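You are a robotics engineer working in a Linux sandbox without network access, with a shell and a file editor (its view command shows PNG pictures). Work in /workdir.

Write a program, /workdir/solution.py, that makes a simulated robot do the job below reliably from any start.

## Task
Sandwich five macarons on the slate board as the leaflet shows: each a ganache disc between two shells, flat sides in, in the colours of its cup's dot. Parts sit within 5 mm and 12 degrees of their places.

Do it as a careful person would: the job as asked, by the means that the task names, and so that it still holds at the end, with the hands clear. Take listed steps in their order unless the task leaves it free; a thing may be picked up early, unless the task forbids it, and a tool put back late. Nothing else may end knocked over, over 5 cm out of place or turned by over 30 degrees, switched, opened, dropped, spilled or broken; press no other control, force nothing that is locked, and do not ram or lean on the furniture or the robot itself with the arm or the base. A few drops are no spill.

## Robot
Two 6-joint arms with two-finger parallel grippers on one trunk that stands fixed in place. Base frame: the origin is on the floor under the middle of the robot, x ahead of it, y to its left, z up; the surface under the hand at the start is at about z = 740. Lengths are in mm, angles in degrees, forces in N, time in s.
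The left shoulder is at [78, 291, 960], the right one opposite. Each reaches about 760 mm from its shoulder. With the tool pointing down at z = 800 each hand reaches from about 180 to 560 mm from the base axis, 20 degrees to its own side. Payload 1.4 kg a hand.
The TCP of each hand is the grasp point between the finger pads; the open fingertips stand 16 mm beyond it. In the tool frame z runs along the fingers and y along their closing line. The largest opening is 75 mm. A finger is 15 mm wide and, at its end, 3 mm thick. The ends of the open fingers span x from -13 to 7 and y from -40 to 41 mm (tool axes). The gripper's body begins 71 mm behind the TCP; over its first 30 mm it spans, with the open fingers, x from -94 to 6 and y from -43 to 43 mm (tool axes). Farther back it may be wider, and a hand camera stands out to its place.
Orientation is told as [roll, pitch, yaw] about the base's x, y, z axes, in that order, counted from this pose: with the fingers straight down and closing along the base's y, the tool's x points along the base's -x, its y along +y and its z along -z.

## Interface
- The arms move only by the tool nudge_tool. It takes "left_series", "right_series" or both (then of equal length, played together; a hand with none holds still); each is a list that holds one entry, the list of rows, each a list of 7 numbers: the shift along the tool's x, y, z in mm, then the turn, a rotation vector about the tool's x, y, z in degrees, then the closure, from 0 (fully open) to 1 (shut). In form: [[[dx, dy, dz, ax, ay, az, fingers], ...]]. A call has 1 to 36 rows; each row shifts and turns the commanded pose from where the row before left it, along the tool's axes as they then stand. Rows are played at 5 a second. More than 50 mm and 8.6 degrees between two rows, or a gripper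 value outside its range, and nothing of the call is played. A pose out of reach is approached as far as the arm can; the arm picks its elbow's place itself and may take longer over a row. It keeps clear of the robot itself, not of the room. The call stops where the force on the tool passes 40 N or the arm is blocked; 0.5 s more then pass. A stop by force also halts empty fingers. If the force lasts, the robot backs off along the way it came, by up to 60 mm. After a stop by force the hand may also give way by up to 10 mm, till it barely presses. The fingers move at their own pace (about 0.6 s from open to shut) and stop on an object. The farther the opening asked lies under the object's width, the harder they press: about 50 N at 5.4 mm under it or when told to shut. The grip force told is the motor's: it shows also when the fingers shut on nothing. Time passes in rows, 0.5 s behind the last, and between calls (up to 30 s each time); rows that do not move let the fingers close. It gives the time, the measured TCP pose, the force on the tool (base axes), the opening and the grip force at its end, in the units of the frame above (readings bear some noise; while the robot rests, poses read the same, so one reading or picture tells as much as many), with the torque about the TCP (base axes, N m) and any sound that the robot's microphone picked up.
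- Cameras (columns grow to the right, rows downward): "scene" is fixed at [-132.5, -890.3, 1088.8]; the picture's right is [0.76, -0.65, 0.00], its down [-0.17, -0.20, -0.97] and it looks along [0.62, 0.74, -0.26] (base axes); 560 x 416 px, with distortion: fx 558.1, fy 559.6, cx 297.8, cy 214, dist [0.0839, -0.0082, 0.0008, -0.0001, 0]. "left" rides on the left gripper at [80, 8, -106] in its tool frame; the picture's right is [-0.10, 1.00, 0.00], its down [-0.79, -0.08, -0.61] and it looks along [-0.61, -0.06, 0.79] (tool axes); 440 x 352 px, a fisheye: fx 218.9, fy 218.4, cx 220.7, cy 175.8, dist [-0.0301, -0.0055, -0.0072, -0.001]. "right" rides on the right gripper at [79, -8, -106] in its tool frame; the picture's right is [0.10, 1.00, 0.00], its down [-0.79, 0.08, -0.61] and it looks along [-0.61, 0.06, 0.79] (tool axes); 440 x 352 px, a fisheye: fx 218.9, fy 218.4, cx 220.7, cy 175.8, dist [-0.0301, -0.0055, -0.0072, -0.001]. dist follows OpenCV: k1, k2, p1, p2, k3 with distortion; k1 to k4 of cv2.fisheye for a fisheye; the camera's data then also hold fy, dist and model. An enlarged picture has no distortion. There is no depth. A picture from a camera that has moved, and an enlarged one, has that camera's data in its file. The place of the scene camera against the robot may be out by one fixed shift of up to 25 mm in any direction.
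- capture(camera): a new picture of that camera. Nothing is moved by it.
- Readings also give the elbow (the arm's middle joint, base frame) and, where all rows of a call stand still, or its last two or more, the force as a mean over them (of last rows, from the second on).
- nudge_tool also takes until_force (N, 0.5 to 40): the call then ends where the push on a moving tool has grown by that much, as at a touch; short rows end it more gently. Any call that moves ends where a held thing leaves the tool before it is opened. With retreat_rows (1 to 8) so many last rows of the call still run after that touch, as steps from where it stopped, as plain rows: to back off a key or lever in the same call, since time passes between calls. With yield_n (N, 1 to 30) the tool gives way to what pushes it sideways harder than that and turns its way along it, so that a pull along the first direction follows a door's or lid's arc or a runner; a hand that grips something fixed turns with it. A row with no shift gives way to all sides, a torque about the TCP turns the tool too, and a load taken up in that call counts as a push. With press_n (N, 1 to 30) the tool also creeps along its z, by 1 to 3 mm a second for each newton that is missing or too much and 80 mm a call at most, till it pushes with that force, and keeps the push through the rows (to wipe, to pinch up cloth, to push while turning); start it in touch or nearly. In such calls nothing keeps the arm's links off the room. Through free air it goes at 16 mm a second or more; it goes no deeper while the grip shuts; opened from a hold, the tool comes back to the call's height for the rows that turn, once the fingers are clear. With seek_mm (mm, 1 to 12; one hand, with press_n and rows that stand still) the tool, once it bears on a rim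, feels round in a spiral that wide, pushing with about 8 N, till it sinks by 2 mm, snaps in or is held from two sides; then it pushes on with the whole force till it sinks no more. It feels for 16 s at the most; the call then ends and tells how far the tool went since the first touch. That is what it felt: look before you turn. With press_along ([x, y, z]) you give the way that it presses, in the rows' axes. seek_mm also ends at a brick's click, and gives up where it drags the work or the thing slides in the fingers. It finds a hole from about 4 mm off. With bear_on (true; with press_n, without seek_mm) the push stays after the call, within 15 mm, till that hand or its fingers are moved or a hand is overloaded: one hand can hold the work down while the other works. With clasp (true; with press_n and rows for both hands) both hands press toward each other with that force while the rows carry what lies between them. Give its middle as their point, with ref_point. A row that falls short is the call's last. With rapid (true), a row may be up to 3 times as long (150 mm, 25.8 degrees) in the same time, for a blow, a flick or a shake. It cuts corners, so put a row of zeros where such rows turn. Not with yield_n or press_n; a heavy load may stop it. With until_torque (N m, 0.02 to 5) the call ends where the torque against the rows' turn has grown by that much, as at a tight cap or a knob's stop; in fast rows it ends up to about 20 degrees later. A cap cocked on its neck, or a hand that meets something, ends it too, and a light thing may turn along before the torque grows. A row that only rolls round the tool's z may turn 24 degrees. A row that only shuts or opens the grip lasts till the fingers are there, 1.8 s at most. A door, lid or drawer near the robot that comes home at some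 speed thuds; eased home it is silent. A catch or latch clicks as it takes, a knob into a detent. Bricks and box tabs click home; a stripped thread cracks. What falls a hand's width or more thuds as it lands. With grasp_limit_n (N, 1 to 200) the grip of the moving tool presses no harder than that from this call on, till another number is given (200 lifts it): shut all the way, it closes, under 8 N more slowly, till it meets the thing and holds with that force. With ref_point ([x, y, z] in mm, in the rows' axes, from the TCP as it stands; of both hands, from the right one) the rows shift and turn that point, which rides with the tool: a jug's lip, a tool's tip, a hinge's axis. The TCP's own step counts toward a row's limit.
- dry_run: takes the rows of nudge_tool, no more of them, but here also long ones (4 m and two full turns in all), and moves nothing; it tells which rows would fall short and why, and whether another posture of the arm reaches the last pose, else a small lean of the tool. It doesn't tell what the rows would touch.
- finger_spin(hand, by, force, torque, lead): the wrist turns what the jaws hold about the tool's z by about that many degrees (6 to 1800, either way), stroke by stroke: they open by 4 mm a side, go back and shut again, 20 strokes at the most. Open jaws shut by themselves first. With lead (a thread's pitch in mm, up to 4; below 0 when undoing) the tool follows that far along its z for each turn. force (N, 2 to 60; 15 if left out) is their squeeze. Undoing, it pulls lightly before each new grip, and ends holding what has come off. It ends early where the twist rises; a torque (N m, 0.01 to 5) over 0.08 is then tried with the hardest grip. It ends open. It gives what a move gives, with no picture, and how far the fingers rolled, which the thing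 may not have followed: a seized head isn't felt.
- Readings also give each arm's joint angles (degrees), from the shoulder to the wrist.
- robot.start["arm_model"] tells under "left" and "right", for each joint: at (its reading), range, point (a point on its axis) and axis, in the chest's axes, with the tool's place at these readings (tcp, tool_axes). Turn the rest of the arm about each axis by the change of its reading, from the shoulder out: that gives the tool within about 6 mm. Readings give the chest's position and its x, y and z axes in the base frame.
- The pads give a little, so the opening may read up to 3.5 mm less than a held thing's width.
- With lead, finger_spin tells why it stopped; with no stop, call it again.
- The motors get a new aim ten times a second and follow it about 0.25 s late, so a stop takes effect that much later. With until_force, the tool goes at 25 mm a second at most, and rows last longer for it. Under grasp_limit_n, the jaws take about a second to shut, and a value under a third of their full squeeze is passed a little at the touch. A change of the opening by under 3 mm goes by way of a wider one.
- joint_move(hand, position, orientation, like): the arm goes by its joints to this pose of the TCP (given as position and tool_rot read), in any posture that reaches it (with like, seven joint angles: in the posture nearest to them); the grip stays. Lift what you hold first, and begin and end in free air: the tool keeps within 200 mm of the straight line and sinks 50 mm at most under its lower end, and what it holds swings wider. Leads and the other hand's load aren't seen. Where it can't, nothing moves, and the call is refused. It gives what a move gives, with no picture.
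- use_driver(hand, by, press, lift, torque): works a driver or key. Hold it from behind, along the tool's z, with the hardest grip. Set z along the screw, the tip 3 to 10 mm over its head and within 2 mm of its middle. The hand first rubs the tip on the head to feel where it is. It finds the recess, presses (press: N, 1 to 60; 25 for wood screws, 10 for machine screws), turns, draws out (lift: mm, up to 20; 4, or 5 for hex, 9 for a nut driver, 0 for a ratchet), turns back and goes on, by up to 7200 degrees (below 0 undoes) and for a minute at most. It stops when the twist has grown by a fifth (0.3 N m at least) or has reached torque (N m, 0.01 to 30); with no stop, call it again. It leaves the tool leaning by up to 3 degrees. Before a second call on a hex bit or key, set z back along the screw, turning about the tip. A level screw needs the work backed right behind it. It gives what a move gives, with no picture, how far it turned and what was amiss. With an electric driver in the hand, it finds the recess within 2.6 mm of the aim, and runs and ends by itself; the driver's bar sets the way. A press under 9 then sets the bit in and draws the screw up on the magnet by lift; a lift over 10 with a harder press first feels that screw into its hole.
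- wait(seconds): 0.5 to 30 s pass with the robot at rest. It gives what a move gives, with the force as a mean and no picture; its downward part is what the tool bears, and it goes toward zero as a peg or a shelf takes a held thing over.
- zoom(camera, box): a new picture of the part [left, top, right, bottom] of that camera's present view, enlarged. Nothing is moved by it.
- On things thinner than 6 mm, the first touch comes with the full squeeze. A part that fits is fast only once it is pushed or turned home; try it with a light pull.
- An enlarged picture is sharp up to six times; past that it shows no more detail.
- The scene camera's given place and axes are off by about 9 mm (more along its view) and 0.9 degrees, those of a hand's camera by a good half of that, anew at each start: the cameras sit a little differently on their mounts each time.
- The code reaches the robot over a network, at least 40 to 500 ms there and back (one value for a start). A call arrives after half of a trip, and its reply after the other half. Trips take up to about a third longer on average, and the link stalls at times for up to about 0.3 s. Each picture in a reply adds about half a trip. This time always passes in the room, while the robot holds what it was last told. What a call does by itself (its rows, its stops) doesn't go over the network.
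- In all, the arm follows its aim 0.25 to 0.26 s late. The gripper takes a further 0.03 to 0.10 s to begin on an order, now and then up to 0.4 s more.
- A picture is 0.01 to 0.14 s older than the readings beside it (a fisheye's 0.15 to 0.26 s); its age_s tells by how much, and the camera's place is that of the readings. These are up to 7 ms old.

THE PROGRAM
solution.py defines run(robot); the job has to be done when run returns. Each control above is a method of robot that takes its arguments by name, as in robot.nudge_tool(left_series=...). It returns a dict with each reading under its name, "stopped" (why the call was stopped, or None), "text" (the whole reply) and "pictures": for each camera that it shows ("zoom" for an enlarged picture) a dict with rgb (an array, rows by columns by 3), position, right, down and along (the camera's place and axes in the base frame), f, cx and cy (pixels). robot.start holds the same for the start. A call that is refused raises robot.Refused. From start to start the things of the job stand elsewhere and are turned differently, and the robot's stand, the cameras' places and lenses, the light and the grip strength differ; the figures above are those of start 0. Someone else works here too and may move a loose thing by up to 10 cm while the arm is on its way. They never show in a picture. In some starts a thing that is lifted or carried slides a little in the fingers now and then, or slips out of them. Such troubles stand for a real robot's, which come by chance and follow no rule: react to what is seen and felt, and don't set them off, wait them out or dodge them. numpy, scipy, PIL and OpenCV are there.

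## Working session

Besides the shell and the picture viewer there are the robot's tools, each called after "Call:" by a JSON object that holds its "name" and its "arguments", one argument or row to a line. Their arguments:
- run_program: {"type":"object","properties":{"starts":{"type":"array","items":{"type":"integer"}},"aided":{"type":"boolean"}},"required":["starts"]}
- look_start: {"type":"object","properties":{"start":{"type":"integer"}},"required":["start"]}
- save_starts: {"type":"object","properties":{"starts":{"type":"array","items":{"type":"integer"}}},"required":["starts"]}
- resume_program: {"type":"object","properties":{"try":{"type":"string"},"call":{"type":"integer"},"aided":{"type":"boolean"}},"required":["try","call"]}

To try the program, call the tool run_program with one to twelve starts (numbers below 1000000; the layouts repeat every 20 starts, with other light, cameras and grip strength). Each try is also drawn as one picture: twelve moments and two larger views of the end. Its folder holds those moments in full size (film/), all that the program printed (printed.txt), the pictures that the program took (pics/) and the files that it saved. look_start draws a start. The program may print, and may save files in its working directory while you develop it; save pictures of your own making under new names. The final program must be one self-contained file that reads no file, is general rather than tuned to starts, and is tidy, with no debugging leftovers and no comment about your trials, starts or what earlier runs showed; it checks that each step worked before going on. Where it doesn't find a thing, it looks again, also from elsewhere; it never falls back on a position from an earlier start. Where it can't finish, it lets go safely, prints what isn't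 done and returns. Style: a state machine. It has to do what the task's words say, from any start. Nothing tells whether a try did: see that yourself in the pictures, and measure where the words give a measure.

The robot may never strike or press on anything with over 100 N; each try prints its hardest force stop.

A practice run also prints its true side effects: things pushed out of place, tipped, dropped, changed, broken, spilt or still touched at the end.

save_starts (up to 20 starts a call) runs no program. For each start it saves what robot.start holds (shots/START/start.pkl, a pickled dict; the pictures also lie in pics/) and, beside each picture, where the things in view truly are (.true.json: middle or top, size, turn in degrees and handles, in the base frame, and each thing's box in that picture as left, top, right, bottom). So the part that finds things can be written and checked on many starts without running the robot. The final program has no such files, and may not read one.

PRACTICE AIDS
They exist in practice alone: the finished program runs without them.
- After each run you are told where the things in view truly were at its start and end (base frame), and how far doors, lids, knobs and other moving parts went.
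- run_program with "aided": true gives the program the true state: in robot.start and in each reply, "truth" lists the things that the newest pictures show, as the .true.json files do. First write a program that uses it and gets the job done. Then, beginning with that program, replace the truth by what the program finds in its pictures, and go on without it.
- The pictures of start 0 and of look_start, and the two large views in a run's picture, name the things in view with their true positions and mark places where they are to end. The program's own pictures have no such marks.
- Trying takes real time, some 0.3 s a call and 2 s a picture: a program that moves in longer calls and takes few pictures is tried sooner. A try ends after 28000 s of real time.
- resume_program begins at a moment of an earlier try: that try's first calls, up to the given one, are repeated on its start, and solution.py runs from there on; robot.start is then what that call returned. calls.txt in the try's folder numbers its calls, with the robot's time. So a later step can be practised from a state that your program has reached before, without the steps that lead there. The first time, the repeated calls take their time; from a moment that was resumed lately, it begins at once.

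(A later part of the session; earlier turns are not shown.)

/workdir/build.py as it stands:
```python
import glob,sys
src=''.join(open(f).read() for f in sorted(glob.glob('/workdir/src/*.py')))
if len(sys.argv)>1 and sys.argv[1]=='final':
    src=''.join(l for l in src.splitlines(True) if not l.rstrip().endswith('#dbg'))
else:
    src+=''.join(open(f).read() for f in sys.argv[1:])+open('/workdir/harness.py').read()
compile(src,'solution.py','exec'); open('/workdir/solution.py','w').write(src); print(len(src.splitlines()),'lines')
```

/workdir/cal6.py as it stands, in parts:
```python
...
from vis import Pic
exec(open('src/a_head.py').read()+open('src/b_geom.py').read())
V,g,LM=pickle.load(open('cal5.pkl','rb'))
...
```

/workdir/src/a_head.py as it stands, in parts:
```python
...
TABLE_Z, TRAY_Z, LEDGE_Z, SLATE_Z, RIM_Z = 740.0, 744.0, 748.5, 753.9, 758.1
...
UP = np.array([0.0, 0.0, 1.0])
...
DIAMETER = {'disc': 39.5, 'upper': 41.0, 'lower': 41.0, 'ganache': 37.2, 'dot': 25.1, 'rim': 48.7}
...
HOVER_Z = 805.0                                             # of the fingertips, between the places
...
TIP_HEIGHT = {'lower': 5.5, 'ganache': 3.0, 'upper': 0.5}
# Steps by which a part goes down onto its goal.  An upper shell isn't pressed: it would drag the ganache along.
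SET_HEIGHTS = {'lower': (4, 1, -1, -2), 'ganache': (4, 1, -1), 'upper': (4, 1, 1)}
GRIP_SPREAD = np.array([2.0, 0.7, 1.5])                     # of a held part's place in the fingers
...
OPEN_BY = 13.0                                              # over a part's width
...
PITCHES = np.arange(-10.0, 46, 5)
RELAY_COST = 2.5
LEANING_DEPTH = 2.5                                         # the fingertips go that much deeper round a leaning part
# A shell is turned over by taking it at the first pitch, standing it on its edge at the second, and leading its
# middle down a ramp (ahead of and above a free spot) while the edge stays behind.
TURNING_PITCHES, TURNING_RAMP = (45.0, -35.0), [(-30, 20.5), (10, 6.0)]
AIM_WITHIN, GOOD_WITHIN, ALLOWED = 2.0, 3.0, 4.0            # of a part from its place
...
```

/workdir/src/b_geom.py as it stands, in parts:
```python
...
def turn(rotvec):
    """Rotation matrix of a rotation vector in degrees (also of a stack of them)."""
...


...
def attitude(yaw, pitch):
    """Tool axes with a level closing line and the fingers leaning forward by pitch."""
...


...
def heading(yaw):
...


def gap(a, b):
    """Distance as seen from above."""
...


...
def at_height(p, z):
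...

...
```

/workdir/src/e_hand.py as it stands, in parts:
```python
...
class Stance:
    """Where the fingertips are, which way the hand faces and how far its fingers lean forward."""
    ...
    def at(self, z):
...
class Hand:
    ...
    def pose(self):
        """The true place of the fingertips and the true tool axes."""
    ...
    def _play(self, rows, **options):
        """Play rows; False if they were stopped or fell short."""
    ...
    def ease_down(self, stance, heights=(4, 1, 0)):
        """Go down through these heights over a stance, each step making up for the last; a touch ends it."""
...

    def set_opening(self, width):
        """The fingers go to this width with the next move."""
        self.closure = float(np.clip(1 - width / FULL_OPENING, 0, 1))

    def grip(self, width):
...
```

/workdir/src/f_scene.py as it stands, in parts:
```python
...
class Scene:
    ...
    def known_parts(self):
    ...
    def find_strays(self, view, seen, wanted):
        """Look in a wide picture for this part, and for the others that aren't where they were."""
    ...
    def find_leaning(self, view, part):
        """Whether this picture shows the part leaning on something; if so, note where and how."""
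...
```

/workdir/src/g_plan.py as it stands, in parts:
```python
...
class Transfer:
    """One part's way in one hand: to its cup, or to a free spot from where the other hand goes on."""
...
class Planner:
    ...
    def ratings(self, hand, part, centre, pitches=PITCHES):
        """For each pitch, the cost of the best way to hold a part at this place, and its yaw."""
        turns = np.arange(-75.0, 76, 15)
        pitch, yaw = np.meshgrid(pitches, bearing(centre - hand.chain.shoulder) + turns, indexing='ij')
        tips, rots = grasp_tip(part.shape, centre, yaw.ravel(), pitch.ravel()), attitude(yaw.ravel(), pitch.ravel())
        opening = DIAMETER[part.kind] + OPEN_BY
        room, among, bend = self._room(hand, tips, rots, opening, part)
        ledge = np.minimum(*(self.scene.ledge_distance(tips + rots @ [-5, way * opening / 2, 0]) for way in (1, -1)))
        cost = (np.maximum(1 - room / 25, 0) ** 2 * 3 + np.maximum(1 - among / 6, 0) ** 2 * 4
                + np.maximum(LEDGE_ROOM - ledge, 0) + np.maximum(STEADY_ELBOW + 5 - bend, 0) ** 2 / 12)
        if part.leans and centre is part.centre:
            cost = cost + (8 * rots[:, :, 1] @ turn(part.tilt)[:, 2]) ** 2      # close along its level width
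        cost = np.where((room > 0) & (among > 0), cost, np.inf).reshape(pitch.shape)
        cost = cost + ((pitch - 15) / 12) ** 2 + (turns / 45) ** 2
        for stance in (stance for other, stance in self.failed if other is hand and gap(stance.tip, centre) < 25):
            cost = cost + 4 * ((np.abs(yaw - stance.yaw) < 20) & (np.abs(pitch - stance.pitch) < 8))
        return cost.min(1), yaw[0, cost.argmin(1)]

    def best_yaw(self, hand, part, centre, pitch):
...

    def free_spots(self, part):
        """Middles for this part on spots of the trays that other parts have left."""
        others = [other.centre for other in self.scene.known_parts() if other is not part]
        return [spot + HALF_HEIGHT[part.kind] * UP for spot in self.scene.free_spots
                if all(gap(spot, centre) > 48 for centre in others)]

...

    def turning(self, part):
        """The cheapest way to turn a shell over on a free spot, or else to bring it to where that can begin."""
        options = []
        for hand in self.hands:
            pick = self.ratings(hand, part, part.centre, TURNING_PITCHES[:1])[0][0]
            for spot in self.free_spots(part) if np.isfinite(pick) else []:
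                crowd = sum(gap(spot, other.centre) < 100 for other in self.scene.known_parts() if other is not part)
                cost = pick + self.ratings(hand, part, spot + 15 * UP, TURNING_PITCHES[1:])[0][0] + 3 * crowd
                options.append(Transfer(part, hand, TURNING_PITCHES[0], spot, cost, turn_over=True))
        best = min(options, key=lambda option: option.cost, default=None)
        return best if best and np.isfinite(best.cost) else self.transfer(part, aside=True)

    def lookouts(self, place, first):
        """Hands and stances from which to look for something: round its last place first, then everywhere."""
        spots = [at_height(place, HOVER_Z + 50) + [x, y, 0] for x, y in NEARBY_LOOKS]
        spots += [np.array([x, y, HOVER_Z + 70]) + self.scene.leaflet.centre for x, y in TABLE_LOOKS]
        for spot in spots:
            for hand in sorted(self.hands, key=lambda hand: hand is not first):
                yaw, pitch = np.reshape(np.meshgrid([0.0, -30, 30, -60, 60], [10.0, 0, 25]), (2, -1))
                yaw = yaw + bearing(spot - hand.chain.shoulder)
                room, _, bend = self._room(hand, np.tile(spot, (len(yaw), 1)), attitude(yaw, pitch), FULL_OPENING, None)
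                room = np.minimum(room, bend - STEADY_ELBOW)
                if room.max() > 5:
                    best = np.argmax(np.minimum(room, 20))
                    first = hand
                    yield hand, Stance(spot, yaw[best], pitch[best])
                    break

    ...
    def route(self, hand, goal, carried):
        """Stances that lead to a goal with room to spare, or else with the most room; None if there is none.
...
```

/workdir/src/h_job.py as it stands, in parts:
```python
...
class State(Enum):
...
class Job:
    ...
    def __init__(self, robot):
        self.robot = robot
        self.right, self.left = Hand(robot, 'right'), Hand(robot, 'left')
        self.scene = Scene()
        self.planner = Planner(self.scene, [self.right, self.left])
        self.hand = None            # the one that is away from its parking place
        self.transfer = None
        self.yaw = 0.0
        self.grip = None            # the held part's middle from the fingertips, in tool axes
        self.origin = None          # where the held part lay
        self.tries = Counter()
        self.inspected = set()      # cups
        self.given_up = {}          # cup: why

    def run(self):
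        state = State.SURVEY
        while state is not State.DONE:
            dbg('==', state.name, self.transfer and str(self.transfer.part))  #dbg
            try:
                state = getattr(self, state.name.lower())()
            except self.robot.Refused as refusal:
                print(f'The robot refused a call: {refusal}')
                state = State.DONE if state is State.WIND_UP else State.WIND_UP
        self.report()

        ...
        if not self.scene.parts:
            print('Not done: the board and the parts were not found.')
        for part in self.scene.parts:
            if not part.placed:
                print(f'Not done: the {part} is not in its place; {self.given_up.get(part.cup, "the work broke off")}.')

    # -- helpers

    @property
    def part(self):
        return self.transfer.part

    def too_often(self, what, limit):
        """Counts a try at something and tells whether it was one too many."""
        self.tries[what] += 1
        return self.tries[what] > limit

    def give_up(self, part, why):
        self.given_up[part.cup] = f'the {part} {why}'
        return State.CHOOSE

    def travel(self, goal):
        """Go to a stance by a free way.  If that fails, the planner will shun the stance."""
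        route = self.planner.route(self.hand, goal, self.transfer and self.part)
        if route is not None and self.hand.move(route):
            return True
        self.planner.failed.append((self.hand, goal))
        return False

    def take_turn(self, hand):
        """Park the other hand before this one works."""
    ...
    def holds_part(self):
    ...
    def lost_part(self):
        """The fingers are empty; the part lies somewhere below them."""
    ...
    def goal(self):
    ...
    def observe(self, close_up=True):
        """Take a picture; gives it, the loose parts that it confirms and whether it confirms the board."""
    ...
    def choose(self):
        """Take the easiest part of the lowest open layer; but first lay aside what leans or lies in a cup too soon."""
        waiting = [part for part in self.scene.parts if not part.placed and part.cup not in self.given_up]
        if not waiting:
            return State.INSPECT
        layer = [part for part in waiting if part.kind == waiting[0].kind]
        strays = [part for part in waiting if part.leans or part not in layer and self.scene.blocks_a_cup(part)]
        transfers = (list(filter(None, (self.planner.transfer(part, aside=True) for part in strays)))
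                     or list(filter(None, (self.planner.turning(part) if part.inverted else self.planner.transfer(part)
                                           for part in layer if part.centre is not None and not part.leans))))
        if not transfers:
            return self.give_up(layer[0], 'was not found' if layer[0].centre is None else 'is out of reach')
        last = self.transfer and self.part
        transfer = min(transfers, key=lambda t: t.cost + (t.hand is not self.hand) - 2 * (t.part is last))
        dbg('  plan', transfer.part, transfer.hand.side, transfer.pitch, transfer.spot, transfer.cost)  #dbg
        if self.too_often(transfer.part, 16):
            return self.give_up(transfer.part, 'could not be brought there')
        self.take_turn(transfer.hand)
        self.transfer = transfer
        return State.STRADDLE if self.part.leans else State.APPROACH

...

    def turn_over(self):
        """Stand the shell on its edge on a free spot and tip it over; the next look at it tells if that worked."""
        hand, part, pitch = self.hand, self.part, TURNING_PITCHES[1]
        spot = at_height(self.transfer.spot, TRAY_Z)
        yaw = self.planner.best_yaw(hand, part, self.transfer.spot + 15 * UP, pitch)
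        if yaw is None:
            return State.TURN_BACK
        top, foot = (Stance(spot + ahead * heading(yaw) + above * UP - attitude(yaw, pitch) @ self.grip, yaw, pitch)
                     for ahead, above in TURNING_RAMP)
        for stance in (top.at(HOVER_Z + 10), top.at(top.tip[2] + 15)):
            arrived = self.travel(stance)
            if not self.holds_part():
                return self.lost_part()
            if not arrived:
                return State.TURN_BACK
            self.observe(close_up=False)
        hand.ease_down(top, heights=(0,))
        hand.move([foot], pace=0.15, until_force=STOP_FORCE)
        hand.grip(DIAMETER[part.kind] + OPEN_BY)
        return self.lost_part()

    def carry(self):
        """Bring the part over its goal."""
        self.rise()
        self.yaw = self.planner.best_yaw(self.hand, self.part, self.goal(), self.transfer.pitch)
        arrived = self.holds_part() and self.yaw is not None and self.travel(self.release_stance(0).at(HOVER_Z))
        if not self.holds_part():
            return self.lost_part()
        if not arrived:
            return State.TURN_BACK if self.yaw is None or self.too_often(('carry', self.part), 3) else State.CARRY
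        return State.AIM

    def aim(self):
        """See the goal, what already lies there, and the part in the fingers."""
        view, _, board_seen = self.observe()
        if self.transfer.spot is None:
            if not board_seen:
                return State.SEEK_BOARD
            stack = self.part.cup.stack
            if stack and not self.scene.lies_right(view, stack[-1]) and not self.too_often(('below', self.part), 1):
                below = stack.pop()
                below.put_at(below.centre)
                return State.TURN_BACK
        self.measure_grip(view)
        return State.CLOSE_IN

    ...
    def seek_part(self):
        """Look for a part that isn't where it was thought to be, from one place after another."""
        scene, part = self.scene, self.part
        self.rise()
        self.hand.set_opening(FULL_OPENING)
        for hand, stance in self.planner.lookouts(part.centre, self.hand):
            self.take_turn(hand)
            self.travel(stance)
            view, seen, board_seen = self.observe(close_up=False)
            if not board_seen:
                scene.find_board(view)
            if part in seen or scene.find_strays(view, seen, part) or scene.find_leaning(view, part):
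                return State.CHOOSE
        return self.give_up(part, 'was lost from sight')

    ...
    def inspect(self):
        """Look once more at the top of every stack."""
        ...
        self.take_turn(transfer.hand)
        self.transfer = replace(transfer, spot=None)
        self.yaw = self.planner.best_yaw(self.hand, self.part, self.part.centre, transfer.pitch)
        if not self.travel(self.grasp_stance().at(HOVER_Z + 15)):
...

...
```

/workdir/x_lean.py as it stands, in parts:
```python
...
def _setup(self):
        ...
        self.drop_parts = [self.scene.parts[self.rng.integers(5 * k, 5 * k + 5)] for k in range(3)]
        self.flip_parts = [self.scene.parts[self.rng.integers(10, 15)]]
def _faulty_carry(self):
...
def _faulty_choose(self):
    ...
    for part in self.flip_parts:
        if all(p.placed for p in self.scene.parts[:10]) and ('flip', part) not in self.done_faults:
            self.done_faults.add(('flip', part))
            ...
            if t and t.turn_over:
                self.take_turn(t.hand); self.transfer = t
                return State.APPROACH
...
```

```bash
cd /workdir && python3 - <<'EOF'
import re
def sub(path, old, new, n=1):
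    s = open(path).read(); assert s.count(old) == n, (path, old, s.count(old)); open(path, 'w').write(s.replace(old, new))
A, E, G, H = 'src/a_head.py', 'src/e_hand.py', 'src/g_plan.py', 'src/h_job.py'
sub(A, """# Steps by which a part goes down onto its goal.  An upper shell isn't pressed: it would drag the ganache along.
SET_HEIGHTS = {'lower': (4, 1, -1, -2), 'ganache': (4, 1, -1), 'upper': (4, 1, 1)}""",
"""# Steps by which a part goes down onto its goal.  Fingertips that bore on the ganache would drag it as they open.
SET_HEIGHTS = {'lower': (4, 1, -1, -2), 'ganache': (4, 1, -1), 'upper': (5, 2.2, 2.2)}""")
sub(A, """# A shell is turned over by taking it at the first pitch, standing it on its edge at the second, and leading its
# middle down a ramp (ahead of and above a free spot) while the edge stays behind.
TURNING_PITCHES, TURNING_RAMP = (45.0, -35.0), [(-30, 20.5), (10, 6.0)]""",
"""# A shell is turned over by taking it at the first pitch, standing it on its edge at the second, and leading it
# ahead while the edge, pressed onto the tray, stays behind.
TURNING_PITCHES, TURNING_WAY, TURNING_FORCES = (45.0, -35.0), 35.0, (4, 6, 8)""")
sub(E, '''    def set_opening(self, width):''', '''    def drag(self, shift, force):
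        """Press down with this force, and keep it up along a level way."""
        rot = self.pose()[1]
        rows = [np.zeros(6)] * 6 + [np.r_[shift @ rot / 14, 0, 0, 0]] * 14
        self._play(rows, press_n=force, press_along=[float(x) for x in -UP @ rot])
        self.lag = np.zeros(6)

    def set_opening(self, width):''')
sub(G, """        if part.leans and centre is part.centre:
            cost = cost + (8 * rots[:, :, 1] @ turn(part.tilt)[:, 2]) ** 2      # close along its level width
        cost""", """        if part.leans and centre is part.centre:
            cost = cost + (8 * rots[:, :, 1] @ turn(part.tilt)[:, 2]) ** 2      # close along its level width
            among = among + LEANING_DOUBT
        cost""")
sub(A, """LEANING_DEPTH = 2.5                                         # the fingertips go that much deeper round a leaning part
""", """LEANING_DEPTH = 2.5                                         # the fingertips go that much deeper round a leaning part
LEANING_DOUBT = 4.0                                         # of its place; the fingers may feel their way by that much
""")
sub(G, '''    def free_spots(self, part):''', '''    def can_take(self, part):
        return any(np.isfinite(self.ratings(hand, part, part.centre)[0]).any() for hand in self.hands)

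    def free_spots(self, part):''')
s = open(G).read(); a = s.index('    def turning(self, part):'); b = s.index('    def lookouts(')
open(G, 'w').write(s[:a] + '''    def turning(self, part):
        """The cheapest way to turn a shell over on a free spot, or to bring it to where that can begin; or None."""
        spots = self.free_spots(part)
        if not spots:
            return None
        crowds = np.array([sum(gap(spot, other.centre) < 100 for other in self.scene.known_parts() if other is not part)
                           for spot in spots])
        turns = {hand: 3 * crowds + [self.ratings(hand, part, spot + 15 * UP, TURNING_PITCHES[1:])[0][0]
                                     for spot in spots] for hand in self.hands}

        def cost_from(centre, hand):
            return self.ratings(hand, part, centre, TURNING_PITCHES[:1])[0][0] + turns[hand].min()

        options = [Transfer(part, hand, TURNING_PITCHES[0], spots[turns[hand].argmin()], cost_from(part.centre, hand),
                            turn_over=True) for hand in self.hands]
        picks = {hand: self.ratings(hand, part, part.centre)[0] + RELAY_COST for hand in self.hands}
        for spot in (spot for spot in spots if gap(spot, part.centre) > 20):
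            onward = min(cost_from(spot, hand) for hand in self.hands)
            for hand in self.hands:
                costs = picks[hand] + self.ratings(hand, part, spot)[0] + onward
                options.append(Transfer(part, hand, PITCHES[costs.argmin()], spot, costs.min()))
        best = min(options, key=lambda option: option.cost)
        return best if np.isfinite(best.cost) else None

''' + s[b:])
sub(H, """        self.transfer = None
        self.yaw""", """        self.part = self.transfer = None
        self.yaw""")
sub(H, "self.transfer and str(self.transfer.part))  #dbg", "self.part and str(self.part))  #dbg")
sub(H, '''    @property
    def part(self):
        return self.transfer.part

''', '')
sub(H, "self.planner.route(self.hand, goal, self.transfer and self.part)", "self.planner.route(self.hand, goal, self.part)")
sub(H, """        if not transfers:
            return self.give_up(layer[0], 'was not found' if layer[0].centre is None else 'is out of reach')
        last = self.transfer and self.part
        transfer = min(transfers, key=lambda t: t.cost + (t.hand is not self.hand) - 2 * (t.part is last))
""", """        if not transfers:
            self.part = layer[0]
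            if self.part.centre is None:
                return self.give_up(self.part, 'was not found')
            if self.too_often(('reach', self.part), 2):
                return self.give_up(self.part, 'is out of reach')
            return State.SEEK_PART
        transfer = min(transfers, key=lambda t: t.cost + (t.hand is not self.hand) - 2 * (t.part is self.part))
""")
sub(H, """        if self.too_often(transfer.part, 16):""", """        if self.too_often(transfer.part, 20):""")
sub(H, """        self.transfer = transfer
        return State.STRADDLE""", """        self.part, self.transfer = transfer.part, transfer
        return State.STRADDLE""")
sub(H, "        self.transfer = replace(transfer, spot=None)\n", "        self.part, self.transfer = transfer.part, replace(transfer, spot=None)\n")
s = open(H).read(); a = s.index('    def turn_over(self):'); b = s.index('    def carry(self):')
open(H, 'w').write(s[:a] + '''    def turn_over(self):
        """Stand the shell on its edge on a free spot and tip it over; the next look at it tells if that worked."""
        hand, part, pitch = self.hand, self.part, TURNING_PITCHES[1]
        yaw = self.planner.best_yaw(hand, part, self.transfer.spot + 15 * UP, pitch)
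        if yaw is None:
            return State.TURN_BACK
        middle = at_height(self.transfer.spot, TRAY_Z + DIAMETER[part.kind] / 2) - TURNING_WAY * heading(yaw)
        standing = Stance(middle - attitude(yaw, pitch) @ self.grip, yaw, pitch)
        for stance in (standing.at(HOVER_Z + 10), standing.at(standing.tip[2] + 15)):
            arrived = self.travel(stance)
            if not self.holds_part():
                return self.lost_part()
            if not arrived:
                return State.TURN_BACK
            self.observe(close_up=False)
        hand.ease_down(standing, heights=(0,))
        hand.drag(TURNING_WAY * heading(yaw), TURNING_FORCES[self.tries['turn', part] % len(TURNING_FORCES)])
        self.tries['turn', part] += 1
        hand.grip(DIAMETER[part.kind] + OPEN_BY)
        return self.lost_part()

''' + s[b:])
sub(H, "not self.too_often(('below', self.part), 1):", "not self.too_often(('below', self.part), 2):")
sub(H, '''        """Look for a part that isn't where it was thought to be, from one place after another."""
        scene, part = self.scene, self.part''', '''        """Look for a part from one place after another, till it is seen where the fingers can take it."""
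        scene, part = self.scene, self.part''')
sub(H, """            if part in seen or scene.find_strays(view, seen, part) or scene.find_leaning(view, part):
                return State.CHOOSE
        return self.give_up(part, 'was lost from sight')""", """            if ((part in seen or scene.find_strays(view, seen, part)) and self.planner.can_take(part)
                    or scene.find_leaning(view, part) and self.planner.can_take(part)):
                return State.CHOOSE
        return self.give_up(part, 'is out of sight or out of reach')""")
EOF
grep -n "def find_patches" -A75 src/c_vision.py
```

```text
322:def find_patches(view, colour):
323-    """The middles of the broad patches of about this colour that lie where the picture isn't blocked out."""
324-    step = 2.0
325-    steps = np.arange(-200, 200, step)
326-    plane = at_height(view.pos, RIM_Z) + np.stack(np.broadcast_arrays(steps[:, None], steps, 0), -1)
327-    pixels = view.pixels(plane)
328-    rgb = view.colours(pixels)
329-    alike = (np.linalg.norm(chroma(rgb) - chroma(colour), axis=-1) < 0.03 + 0.25 * norm(chroma(colour) - 1 / 3))
330-    alike &= (np.abs(np.log((rgb.sum(-1) + 1) / colour.sum())) < 0.6) & view.shows(pixels, level=0)
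331-    alike = cv2.morphologyEx(alike.astype(np.uint8), cv2.MORPH_OPEN, np.ones((5, 5)))
332-    _, _, stats, middles = cv2.connectedComponentsWithStats(alike)
333-    areas = stats[1:, cv2.CC_STAT_AREA] * step ** 2
334-    return [plane[int(row), int(column)] for (column, row), area in zip(middles[1:], areas) if 250 < area < 3500]
335-
336-
337-def fit_leaning(view, kind, place):
338-    """The fullest outline near a place for a part that may lean any way, or None."""
339-    shifts = [np.zeros(3), *(9 * heading(np.arange(0, 360, 90.0)))]
340-    starts = [(place + shift, tilt) for shift in shifts for tilt in 25 * heading(np.arange(0, 360, 60.0))]
341-    for reach, kept in ((8, 8), (4, 3), (3, 1)):
342-        fits = filter(None, (fit_outline(view, kind, centre, reach, 8, tilt) for centre, tilt in starts))
343-        fits = sorted((fit for fit in fits if norm(fit.tilt) < MOST_LEAN), key=lambda fit: -fit.share)[:kept]
344-        starts = [(fit.centre(view), fit.tilt) for fit in fits]
345-    return fits[0] if fits else None
346-
347-
348-def flatness(view, centre, colour):
349-    """Up to 1 for a shell that lies flat side up, down to -1 for one dome up; 0 where the view doesn't tell.
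350-
351-    The flat side's brink is ruffled, so the far edge is rough; a dome hides that brink and looks smooth."""
352-    scale, steepness = view.pixels_per_mm(centre), (view.pos - centre)[2] / norm(view.pos - centre)
353-    angles = np.linspace(-70, 70, 141)
354-    outward = heading(bearing(centre - view.pos) + angles)
355-    brink = centre + 3 * UP + 19.7 * outward
356-    pixels = view.pixels(brink)
357-    normals = view.pixels(brink + outward) - pixels
358-    stretch = np.linalg.norm(normals, axis=1)
359-    normals /= stretch[:, None]
360-    shifts, clear, runs_on = find_edges(view, pixels, normals, 3.5 * scale, colour, 'upper')
361-    clear &= ~runs_on & view.shows(pixels + 2 * normals, view.level(centre + 3 * UP))
362-    if clear.mean() < 0.7 or not 0.45 < steepness < 0.95:
363-        return 0.0
364-    radii = (shifts / stretch)[clear]
365-    ruffle = radii - np.polyval(np.polyfit(angles[clear], radii, 4), angles[clear])
366-    ruffle = np.convolve(ruffle, np.ones(5) / 5, 'valid')
367-    roughness = np.percentile(np.abs(ruffle), 70) + 1e-3
368-    grain = 0.02 + 0.06 / (scale * steepness)
369-    ruffled = np.hypot(grain, 0.17)
370-    verdict = np.log(roughness ** 2 / (grain * ruffled)) / np.log(ruffled / grain)
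371-    return float(np.clip(verdict, -1, 1) * np.clip(scale - 0.7, 0, 1))
372-
373-
374-def find_ledges(view, centre, reach):
375-    """Points on a tray's raised edge within reach of a place: a straight line beyond which it stays darker."""
376-    angles, across, along = np.arange(0, 360, 5.0), np.arange(20, reach + 8, 1.0), np.arange(-30, 31, 3.0)
377-    points = (at_height(centre, LEDGE_Z) + heading(angles)[:, None, None] * across[:, None, None]
378-              + heading(angles + 90)[:, None, None] * along[:, None])
379-    pixels = view.pixels(points)
380-    light = np.where(view.shows(pixels, level=0), np.log(view.colours(pixels).mean(-1) + 10), np.nan)
381-    falls = (light - np.max([np.roll(light, -k, 1) for k in range(2, 9)], 0))[:, :-8] > 0.35
382-    return points[:, :-8][falls & (falls.sum(-1, keepdims=True) >= 9)]
383-
384-
385-def find_fingertips(views, mount_pos, mount_rot):
386-    """The fingertips' middle in the camera's frame, from close-ups of the open fingers on a light ground."""
387-    step = 0.2
388-    xs, ys = np.arange(-22, 32, step), np.arange(-62, 62, step)
389-    plane = np.stack(np.broadcast_arrays(xs[:, None], ys, FINGERTIP[2]), -1)
390-    local = (plane - mount_pos) @ mount_rot
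391-    light = np.max([view.colours(view.pixels(view.pos + local @ view.rot.T)).mean(2) for view in views], 0)
392-    finger, ground = np.percentile(light[:20], 8), np.median(light)
393-    if ground < 1.8 * finger:
394-        return None
395-    dark = cv2.morphologyEx((light < (finger + ground) / 2).astype(np.uint8), cv2.MORPH_OPEN, np.ones((5, 5)))
396-    labels = cv2.connectedComponents(dark)[1]
397-    corners = []
```

```bash
cd /workdir && python3 - <<'EOF'
s=open('x_lean.py').read()
s=s.replace("self.flip_parts = [self.scene.parts[self.rng.integers(10, 15)]]","self.flip_parts = [self.scene.parts[self.rng.integers(10, 15)], self.scene.parts[self.rng.integers(0, 5)]]")
s=s.replace("if all(p.placed for p in self.scene.parts[:10]) and ('flip', part) not in self.done_faults:","if not part.placed and part.mark and (all(p.placed for p in self.scene.parts[:10]) or part.kind == 'lower' and sum(p.placed for p in self.scene.parts) >= 2) and ('flip', part) not in self.done_faults:")
s=s.replace("self.take_turn(t.hand); self.transfer = t","self.take_turn(t.hand); self.transfer = t; self.part = part")
open('x_lean.py','w').write(s)
EOF
python3 build.py x_lean.py
```

```text
2153 lines
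```

Call:
{"name": "run_program", "arguments": {
  "starts": [223,226,227,229,232,234,235,233],
  "aided": true
}}

```text
start 223: the program ran to its end; ended at 975 s after 653 calls; force stops 0; side effects: fl top2 on the floor; picture: runs/033_start223/film.png
truly, at the start (base frame, mm): slate board middle [432.0, -184.0, 749.0], turned 83.0 degrees; green shell middle [617.0, 113.0, 749.0], turned 99.0 degrees; chocolate ganache disc middle [448.0, -533.0, 748.0], turned -101.0 degrees; green shell middle [607.0, 180.0, 749.0], turned -81.0 degrees; yellow shell middle [418.0, 83.0, 749.0], turned 99.0 degrees; mango ganache disc middle [394.0, -456.0, 748.0], turned -101.0 degrees; yellow shell middle [408.0, 150.0, 749.0], turned -81.0 degrees; purple shell middle [551.0, 103.0, 749.0], turned 99.0 degrees; vanilla ganache disc middle [382.0, -521.0, 748.0], turned -101.0 degrees; purple shell middle [540.0, 170.0, 749.0], turned -81.0 degrees; brown shell middle [683.0, 123.0, 749.0], turned 99.0 degrees; caramel ganache disc middle [526.0, -480.0, 748.0], turned -101.0 degrees; brown shell middle [673.0, 190.0, 749.0], turned -81.0 degrees; blue shell middle [484.0, 93.0, 749.0], turned 99.0 degrees; raspberry ganache disc middle [467.0, -479.0, 748.0], turned 78.0 degrees; blue shell middle [459.0, 170.0, 749.0], turned 96.0 degrees
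truly, at the end (base frame, mm): slate board middle [432.0, -184.0, 749.0], turned 83.0 degrees; green shell middle [404.0, -314.0, 759.0], turned 33.0 degrees; green shell middle [405.0, -315.0, 778.0], turned -149.0 degrees; yellow shell middle [411.0, -248.0, 759.0], turned 60.0 degrees; mango ganache disc middle [412.0, -247.0, 768.0], turned -70.0 degrees; yellow shell middle [414.0, -248.0, 778.0], turned -175.0 degrees; purple shell middle [419.0, -183.0, 759.0], turned 180.0 degrees; vanilla ganache disc middle [423.0, -179.0, 768.0], turned -48.0 degrees; purple shell middle [15.0, -250.0, 20.0], turned -145.0 degrees; brown shell middle [426.0, -117.0, 759.0], turned 63.0 degrees; caramel ganache disc middle [426.0, -117.0, 768.0], turned -54.0 degrees; brown shell middle [427.0, -115.0, 778.0], turned -123.0 degrees; blue shell middle [434.0, -52.0, 759.0], turned 68.0 degrees; raspberry ganache disc middle [433.0, -50.0, 768.0], turned 130.0 degrees; blue shell middle [436.0, -52.0, 778.0], turned 86.0 degrees; folded t-shirt middle [248.0, 535.0, 771.0], turned -89.0 degrees
Not done: the purple upper shell is not in its place; the purple upper shell is out of sight or out of reach.

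start 226: the program ran to its end; ended at 855 s after 554 calls; force stops 0; side effects: none; picture: runs/033_start226/film.png
truly, at the start (base frame, mm): slate board middle [322.0, -170.0, 749.0], turned 106.0 degrees; green shell middle [547.0, 88.0, 749.0], turned 94.0 degrees; chocolate ganache disc middle [421.0, -598.0, 748.0], turned -91.0 degrees; green shell middle [543.0, 156.0, 749.0], turned -86.0 degrees; yellow shell middle [347.0, 75.0, 749.0], turned 94.0 degrees; mango ganache disc middle [356.0, -530.0, 748.0], turned -91.0 degrees; yellow shell middle [342.0, 143.0, 749.0], turned -86.0 degrees; purple shell middle [481.0, 84.0, 749.0], turned 94.0 degrees; vanilla ganache disc middle [354.0, -596.0, 748.0], turned -91.0 degrees; purple shell middle [476.0, 152.0, 749.0], turned -86.0 degrees; brown shell middle [614.0, 93.0, 749.0], turned 94.0 degrees; caramel ganache disc middle [486.0, -523.0, 748.0], turned 11.0 degrees; brown shell middle [610.0, 161.0, 749.0], turned -86.0 degrees; blue shell middle [414.0, 79.0, 749.0], turned 94.0 degrees; raspberry ganache disc middle [429.0, -523.0, 748.0], turned 90.0 degrees; blue shell middle [409.0, 147.0, 749.0], turned -86.0 degrees
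truly, at the end (base frame, mm): slate board middle [322.0, -170.0, 749.0], turned 106.0 degrees; green shell middle [346.0, -300.0, 759.0], turned 22.0 degrees; chocolate ganache disc middle [348.0, -301.0, 768.0], turned -51.0 degrees; green shell middle [347.0, -300.0, 778.0], turned -103.0 degrees; yellow shell middle [328.0, -237.0, 759.0], turned -70.0 degrees; mango ganache disc middle [329.0, -236.0, 768.0], turned -38.0 degrees; yellow shell middle [330.0, -236.0, 778.0], turned -130.0 degrees; purple shell middle [310.0, -174.0, 759.0], turned 88.0 degrees; vanilla ganache disc middle [311.0, -170.0, 768.0], turned -2.0 degrees; purple shell middle [311.0, -173.0, 778.0], turned -90.0 degrees; brown shell middle [292.0, -110.0, 759.0], turned 44.0 degrees; caramel ganache disc middle [290.0, -109.0, 768.0], turned 111.0 degrees; brown shell middle [292.0, -111.0, 778.0], turned -149.0 degrees; blue shell middle [273.0, -46.0, 759.0], turned 52.0 degrees; raspberry ganache disc middle [273.0, -46.0, 768.0], turned 173.0 degrees; blue shell middle [274.0, -48.0, 778.0], turned -138.0 degrees

start 227: the program ran to its end; ended at 1162 s after 734 calls; force stops 0; side effects: none; picture: runs/033_start227/film.png
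truly, at the start (base frame, mm): slate board middle [418.0, -240.0, 749.0], turned -82.0 degrees; green shell middle [519.0, 93.0, 749.0], turned 92.0 degrees; chocolate ganache disc middle [469.0, -567.0, 748.0], turned -78.0 degrees; green shell middle [516.0, 160.0, 749.0], turned -88.0 degrees; yellow shell middle [318.0, 84.0, 749.0], turned 92.0 degrees; mango ganache disc middle [390.0, -516.0, 748.0], turned -78.0 degrees; yellow shell middle [315.0, 152.0, 749.0], turned -88.0 degrees; purple shell middle [452.0, 90.0, 749.0], turned 92.0 degrees; vanilla ganache disc middle [403.0, -580.0, 748.0], turned -78.0 degrees; purple shell middle [449.0, 158.0, 749.0], turned -88.0 degrees; brown shell middle [586.0, 95.0, 749.0], turned 92.0 degrees; caramel ganache disc middle [521.0, -488.0, 748.0], turned -78.0 degrees; brown shell middle [583.0, 163.0, 749.0], turned -88.0 degrees; blue shell middle [385.0, 87.0, 749.0], turned 92.0 degrees; raspberry ganache disc middle [455.0, -502.0, 748.0], turned -78.0 degrees; blue shell middle [382.0, 155.0, 749.0], turned -88.0 degrees
truly, at the end (base frame, mm): slate board middle [418.0, -240.0, 749.0], turned -82.0 degrees; green shell middle [413.0, -107.0, 759.0], turned 96.0 degrees; chocolate ganache disc middle [413.0, -109.0, 768.0], turned -18.0 degrees; green shell middle [415.0, -107.0, 778.0], turned -120.0 degrees; yellow shell middle [422.0, -172.0, 759.0], turned 59.0 degrees; mango ganache disc middle [420.0, -173.0, 768.0], turned -27.0 degrees; yellow shell middle [423.0, -173.0, 778.0], turned -128.0 degrees; purple shell middle [431.0, -238.0, 759.0], turned 27.0 degrees; vanilla ganache disc middle [430.0, -235.0, 768.0], turned -27.0 degrees; purple shell middle [433.0, -237.0, 778.0], turned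 -128.0 degrees; brown shell middle [441.0, -304.0, 759.0], turned 24.0 degrees; caramel ganache disc middle [442.0, -303.0, 769.0], turned -87.0 degrees; brown shell middle [473.0, -245.0, 753.0], turned -122.0 degrees; blue shell middle [449.0, -369.0, 759.0], turned 33.0 degrees; raspberry ganache disc middle [450.0, -369.0, 768.0], turned -62.0 degrees; blue shell middle [451.0, -370.0, 778.0], turned -151.0 degrees
Not done: the brown upper shell is not in its place; the brown upper shell could not be brought there.

start 229: the program ran to its end; ended at 1233 s after 734 calls; force stops 0; side effects: none; picture: runs/033_start229/film.png
truly, at the start (base frame, mm): slate board middle [433.0, -241.0, 749.0], turned -106.0 degrees; green shell middle [583.0, 113.0, 749.0], turned 86.0 degrees; chocolate ganache disc middle [544.0, -563.0, 748.0], turned -88.0 degrees; green shell middle [588.0, 181.0, 749.0], turned -94.0 degrees; yellow shell middle [383.0, 128.0, 749.0], turned 86.0 degrees; mango ganache disc middle [475.0, -499.0, 748.0], turned -88.0 degrees; yellow shell middle [388.0, 196.0, 749.0], turned -94.0 degrees; purple shell middle [516.0, 118.0, 749.0], turned 86.0 degrees; vanilla ganache disc middle [477.0, -565.0, 748.0], turned -88.0 degrees; purple shell middle [521.0, 186.0, 749.0], turned -94.0 degrees; brown shell middle [650.0, 108.0, 749.0], turned 86.0 degrees; caramel ganache disc middle [608.0, -495.0, 748.0], turned -88.0 degrees; brown shell middle [655.0, 176.0, 749.0], turned -94.0 degrees; blue shell middle [449.0, 123.0, 749.0], turned 86.0 degrees; raspberry ganache disc middle [542.0, -497.0, 748.0], turned -88.0 degrees; blue shell middle [454.0, 191.0, 749.0], turned -94.0 degrees
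truly, at the end (base frame, mm): slate board middle [432.0, -240.0, 749.0], turned -106.0 degrees; green shell middle [481.0, -117.0, 759.0], turned 14.0 degrees; chocolate ganache disc middle [483.0, -116.0, 768.0], turned -37.0 degrees; green shell middle [480.0, -117.0, 778.0], turned -139.0 degrees; yellow shell middle [463.0, -180.0, 759.0], turned 51.0 degrees; mango ganache disc middle [464.0, -181.0, 768.0], turned -47.0 degrees; yellow shell middle [465.0, -180.0, 778.0], turned -141.0 degrees; purple shell middle [445.0, -244.0, 759.0], turned 34.0 degrees; vanilla ganache disc middle [447.0, -244.0, 768.0], turned -48.0 degrees; purple shell middle [448.0, -244.0, 778.0], turned -153.0 degrees; brown shell middle [427.0, -308.0, 759.0], turned 52.0 degrees; caramel ganache disc middle [429.0, -307.0, 768.0], turned -63.0 degrees; brown shell middle [426.0, -308.0, 778.0], turned -34.0 degrees; blue shell middle [409.0, -371.0, 759.0], turned 25.0 degrees; raspberry ganache disc middle [410.0, -372.0, 768.0], turned -78.0 degrees; blue shell middle [410.0, -371.0, 778.0], turned -171.0 degrees

start 232: the program ran to its end; ended at 1022 s after 542 calls; force stops 0; side effects: none; picture: runs/033_start232/film.png
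truly, at the start (base frame, mm): slate board middle [367.0, -222.0, 749.0], turned -87.0 degrees; green shell middle [434.0, 97.0, 749.0], turned 91.0 degrees; chocolate ganache disc middle [428.0, -575.0, 748.0], turned -104.0 degrees; green shell middle [433.0, 164.0, 749.0], turned -89.0 degrees; yellow shell middle [234.0, 92.0, 749.0], turned 91.0 degrees; mango ganache disc middle [363.0, -485.0, 748.0], turned -136.0 degrees; yellow shell middle [232.0, 160.0, 749.0], turned -89.0 degrees; purple shell middle [367.0, 95.0, 749.0], turned 91.0 degrees; vanilla ganache disc middle [363.0, -558.0, 748.0], turned -104.0 degrees; purple shell middle [366.0, 163.0, 749.0], turned -89.0 degrees; brown shell middle [501.0, 98.0, 749.0], turned 91.0 degrees; caramel ganache disc middle [512.0, -518.0, 748.0], turned -58.0 degrees; brown shell middle [500.0, 166.0, 749.0], turned -89.0 degrees; blue shell middle [301.0, 93.0, 749.0], turned 91.0 degrees; raspberry ganache disc middle [444.0, -511.0, 748.0], turned -104.0 degrees; blue shell middle [299.0, 161.0, 749.0], turned -89.0 degrees
truly, at the end (base frame, mm): slate board middle [367.0, -222.0, 749.0], turned -87.0 degrees; green shell middle [373.0, -89.0, 759.0], turned 68.0 degrees; chocolate ganache disc middle [375.0, -89.0, 768.0], turned -32.0 degrees; green shell middle [373.0, -89.0, 778.0], turned -121.0 degrees; yellow shell middle [377.0, -155.0, 759.0], turned 95.0 degrees; mango ganache disc middle [376.0, -156.0, 768.0], turned -77.0 degrees; yellow shell middle [379.0, -155.0, 778.0], turned -95.0 degrees; purple shell middle [380.0, -221.0, 759.0], turned 58.0 degrees; vanilla ganache disc middle [383.0, -221.0, 768.0], turned -48.0 degrees; purple shell middle [381.0, -221.0, 778.0], turned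 -132.0 degrees; brown shell middle [384.0, -287.0, 759.0], turned -1.0 degrees; caramel ganache disc middle [386.0, -286.0, 769.0], turned -32.0 degrees; brown shell middle [386.0, -288.0, 778.0], turned 149.0 degrees; blue shell middle [388.0, -353.0, 759.0], turned 21.0 degrees; raspberry ganache disc middle [387.0, -352.0, 768.0], turned -85.0 degrees; blue shell middle [389.0, -352.0, 778.0], turned 158.0 degrees

start 234: the program ran to its end; ended at 1151 s after 642 calls; force stops 0; side effects: none; picture: runs/033_start234/film.png
truly, at the start (base frame, mm): slate board middle [451.0, -194.0, 749.0], turned -79.0 degrees; green shell middle [615.0, 77.0, 749.0], turned 91.0 degrees; chocolate ganache disc middle [433.0, -571.0, 748.0], turned 142.0 degrees; green shell middle [614.0, 145.0, 749.0], turned -89.0 degrees; yellow shell middle [415.0, 73.0, 749.0], turned 91.0 degrees; mango ganache disc middle [361.0, -491.0, 748.0], turned -87.0 degrees; yellow shell middle [413.0, 141.0, 749.0], turned -89.0 degrees; purple shell middle [548.0, 75.0, 749.0], turned 91.0 degrees; vanilla ganache disc middle [364.0, -557.0, 748.0], turned -87.0 degrees; purple shell middle [547.0, 143.0, 749.0], turned -89.0 degrees; brown shell middle [682.0, 78.0, 749.0], turned 91.0 degrees; caramel ganache disc middle [495.0, -485.0, 748.0], turned -87.0 degrees; brown shell middle [681.0, 146.0, 749.0], turned -89.0 degrees; blue shell middle [482.0, 74.0, 749.0], turned 91.0 degrees; raspberry ganache disc middle [428.0, -488.0, 748.0], turned -87.0 degrees; blue shell middle [480.0, 142.0, 749.0], turned -89.0 degrees
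truly, at the end (base frame, mm): slate board middle [451.0, -194.0, 749.0], turned -79.0 degrees; green shell middle [438.0, -62.0, 759.0], turned 94.0 degrees; chocolate ganache disc middle [438.0, -61.0, 768.0], turned -134.0 degrees; green shell middle [441.0, -62.0, 778.0], turned -123.0 degrees; yellow shell middle [452.0, -127.0, 759.0], turned 67.0 degrees; mango ganache disc middle [451.0, -128.0, 769.0], turned -28.0 degrees; yellow shell middle [452.0, -126.0, 778.0], turned -81.0 degrees; purple shell middle [464.0, -192.0, 759.0], turned 76.0 degrees; vanilla ganache disc middle [466.0, -190.0, 768.0], turned -90.0 degrees; purple shell middle [464.0, -193.0, 778.0], turned 131.0 degrees; brown shell middle [477.0, -257.0, 759.0], turned 45.0 degrees; caramel ganache disc middle [477.0, -256.0, 768.0], turned -57.0 degrees; brown shell middle [477.0, -255.0, 778.0], turned -153.0 degrees; blue shell middle [490.0, -321.0, 759.0], turned 45.0 degrees; raspberry ganache disc middle [488.0, -322.0, 768.0], turned -61.0 degrees; blue shell middle [490.0, -322.0, 778.0], turned -154.0 degrees

start 235: the program ran to its end; ended at 1115 s after 605 calls; force stops 0; side effects: none; picture: runs/033_start235/film.png
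truly, at the start (base frame, mm): slate board middle [474.0, -255.0, 749.0], turned -91.0 degrees; green shell middle [602.0, 44.0, 749.0], turned 92.0 degrees; chocolate ganache disc middle [512.0, -638.0, 748.0], turned -92.0 degrees; green shell middle [600.0, 112.0, 749.0], turned -88.0 degrees; yellow shell middle [402.0, 37.0, 749.0], turned 92.0 degrees; mango ganache disc middle [453.0, -554.0, 748.0], turned 163.0 degrees; yellow shell middle [399.0, 105.0, 749.0], turned -88.0 degrees; purple shell middle [535.0, 42.0, 749.0], turned 92.0 degrees; vanilla ganache disc middle [445.0, -636.0, 748.0], turned -92.0 degrees; purple shell middle [533.0, 110.0, 749.0], turned -88.0 degrees; brown shell middle [669.0, 47.0, 749.0], turned 92.0 degrees; caramel ganache disc middle [582.0, -575.0, 748.0], turned -92.0 degrees; brown shell middle [667.0, 115.0, 749.0], turned -88.0 degrees; blue shell middle [469.0, 39.0, 749.0], turned 92.0 degrees; raspberry ganache disc middle [515.0, -572.0, 748.0], turned -92.0 degrees; blue shell middle [466.0, 107.0, 749.0], turned -88.0 degrees
truly, at the end (base frame, mm): slate board middle [475.0, -254.0, 749.0], turned -91.0 degrees; green shell middle [493.0, -122.0, 760.0], turned -78.0 degrees; chocolate ganache disc middle [491.0, -122.0, 769.0], turned -29.0 degrees; green shell middle [492.0, -122.0, 778.0], turned -176.0 degrees; yellow shell middle [489.0, -189.0, 759.0], turned 61.0 degrees; mango ganache disc middle [489.0, -188.0, 768.0], turned -134.0 degrees; yellow shell middle [490.0, -190.0, 778.0], turned -119.0 degrees; purple shell middle [488.0, -255.0, 759.0], turned 74.0 degrees; vanilla ganache disc middle [490.0, -254.0, 768.0], turned -45.0 degrees; purple shell middle [488.0, -256.0, 778.0],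 turned -133.0 degrees; brown shell middle [487.0, -321.0, 759.0], turned 36.0 degrees; caramel ganache disc middle [487.0, -320.0, 768.0], turned -66.0 degrees; brown shell middle [485.0, -320.0, 778.0], turned -149.0 degrees; blue shell middle [488.0, -388.0, 760.0], turned 43.0 degrees; raspberry ganache disc middle [483.0, -386.0, 769.0], turned -18.0 degrees; blue shell middle [483.0, -386.0, 778.0], turned -146.0 degrees

start 233: the program ran to its end; ended at 1270 s after 680 calls; force stops 0; side effects: none; picture: runs/033_start233/film.png
truly, at the start (base frame, mm): slate board middle [339.0, -118.0, 749.0], turned -87.0 degrees; green shell middle [418.0, 216.0, 749.0], turned 86.0 degrees; chocolate ganache disc middle [424.0, -485.0, 748.0], turned -93.0 degrees; green shell middle [422.0, 301.0, 749.0], turned 63.0 degrees; yellow shell middle [218.0, 229.0, 749.0], turned 86.0 degrees; mango ganache disc middle [361.0, -415.0, 748.0], turned -93.0 degrees; yellow shell middle [222.0, 297.0, 749.0], turned -94.0 degrees; purple shell middle [351.0, 221.0, 749.0], turned 86.0 degrees; vanilla ganache disc middle [357.0, -481.0, 748.0], turned -93.0 degrees; purple shell middle [356.0, 288.0, 749.0], turned -94.0 degrees; brown shell middle [485.0, 212.0, 749.0], turned 86.0 degrees; caramel ganache disc middle [494.0, -422.0, 748.0], turned -93.0 degrees; brown shell middle [490.0, 280.0, 749.0], turned -94.0 degrees; blue shell middle [285.0, 225.0, 749.0], turned 86.0 degrees; raspberry ganache disc middle [428.0, -419.0, 748.0], turned -93.0 degrees; blue shell middle [289.0, 293.0, 749.0], turned -94.0 degrees
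truly, at the end (base frame, mm): slate board middle [339.0, -118.0, 749.0], turned -87.0 degrees; green shell middle [345.0, 15.0, 759.0], turned 69.0 degrees; chocolate ganache disc middle [345.0, 15.0, 768.0], turned -18.0 degrees; green shell middle [344.0, 15.0, 778.0], turned -30.0 degrees; yellow shell middle [349.0, -52.0, 759.0], turned 47.0 degrees; mango ganache disc middle [343.0, -53.0, 768.0], turned -29.0 degrees; yellow shell middle [345.0, -49.0, 778.0], turned -3.0 degrees; purple shell middle [352.0, -117.0, 759.0], turned 47.0 degrees; vanilla ganache disc middle [355.0, -117.0, 768.0], turned -29.0 degrees; purple shell middle [352.0, -117.0, 778.0], turned 159.0 degrees; brown shell middle [356.0, -183.0, 759.0], turned 76.0 degrees; caramel ganache disc middle [356.0, -183.0, 768.0], turned -29.0 degrees; brown shell middle [354.0, -183.0, 778.0], turned -150.0 degrees; blue shell middle [359.0, -250.0, 759.0], turned 30.0 degrees; raspberry ganache disc middle [360.0, -251.0, 768.0], turned -66.0 degrees; blue shell middle [357.0, -250.0, 778.0], turned 152.0 degrees
```

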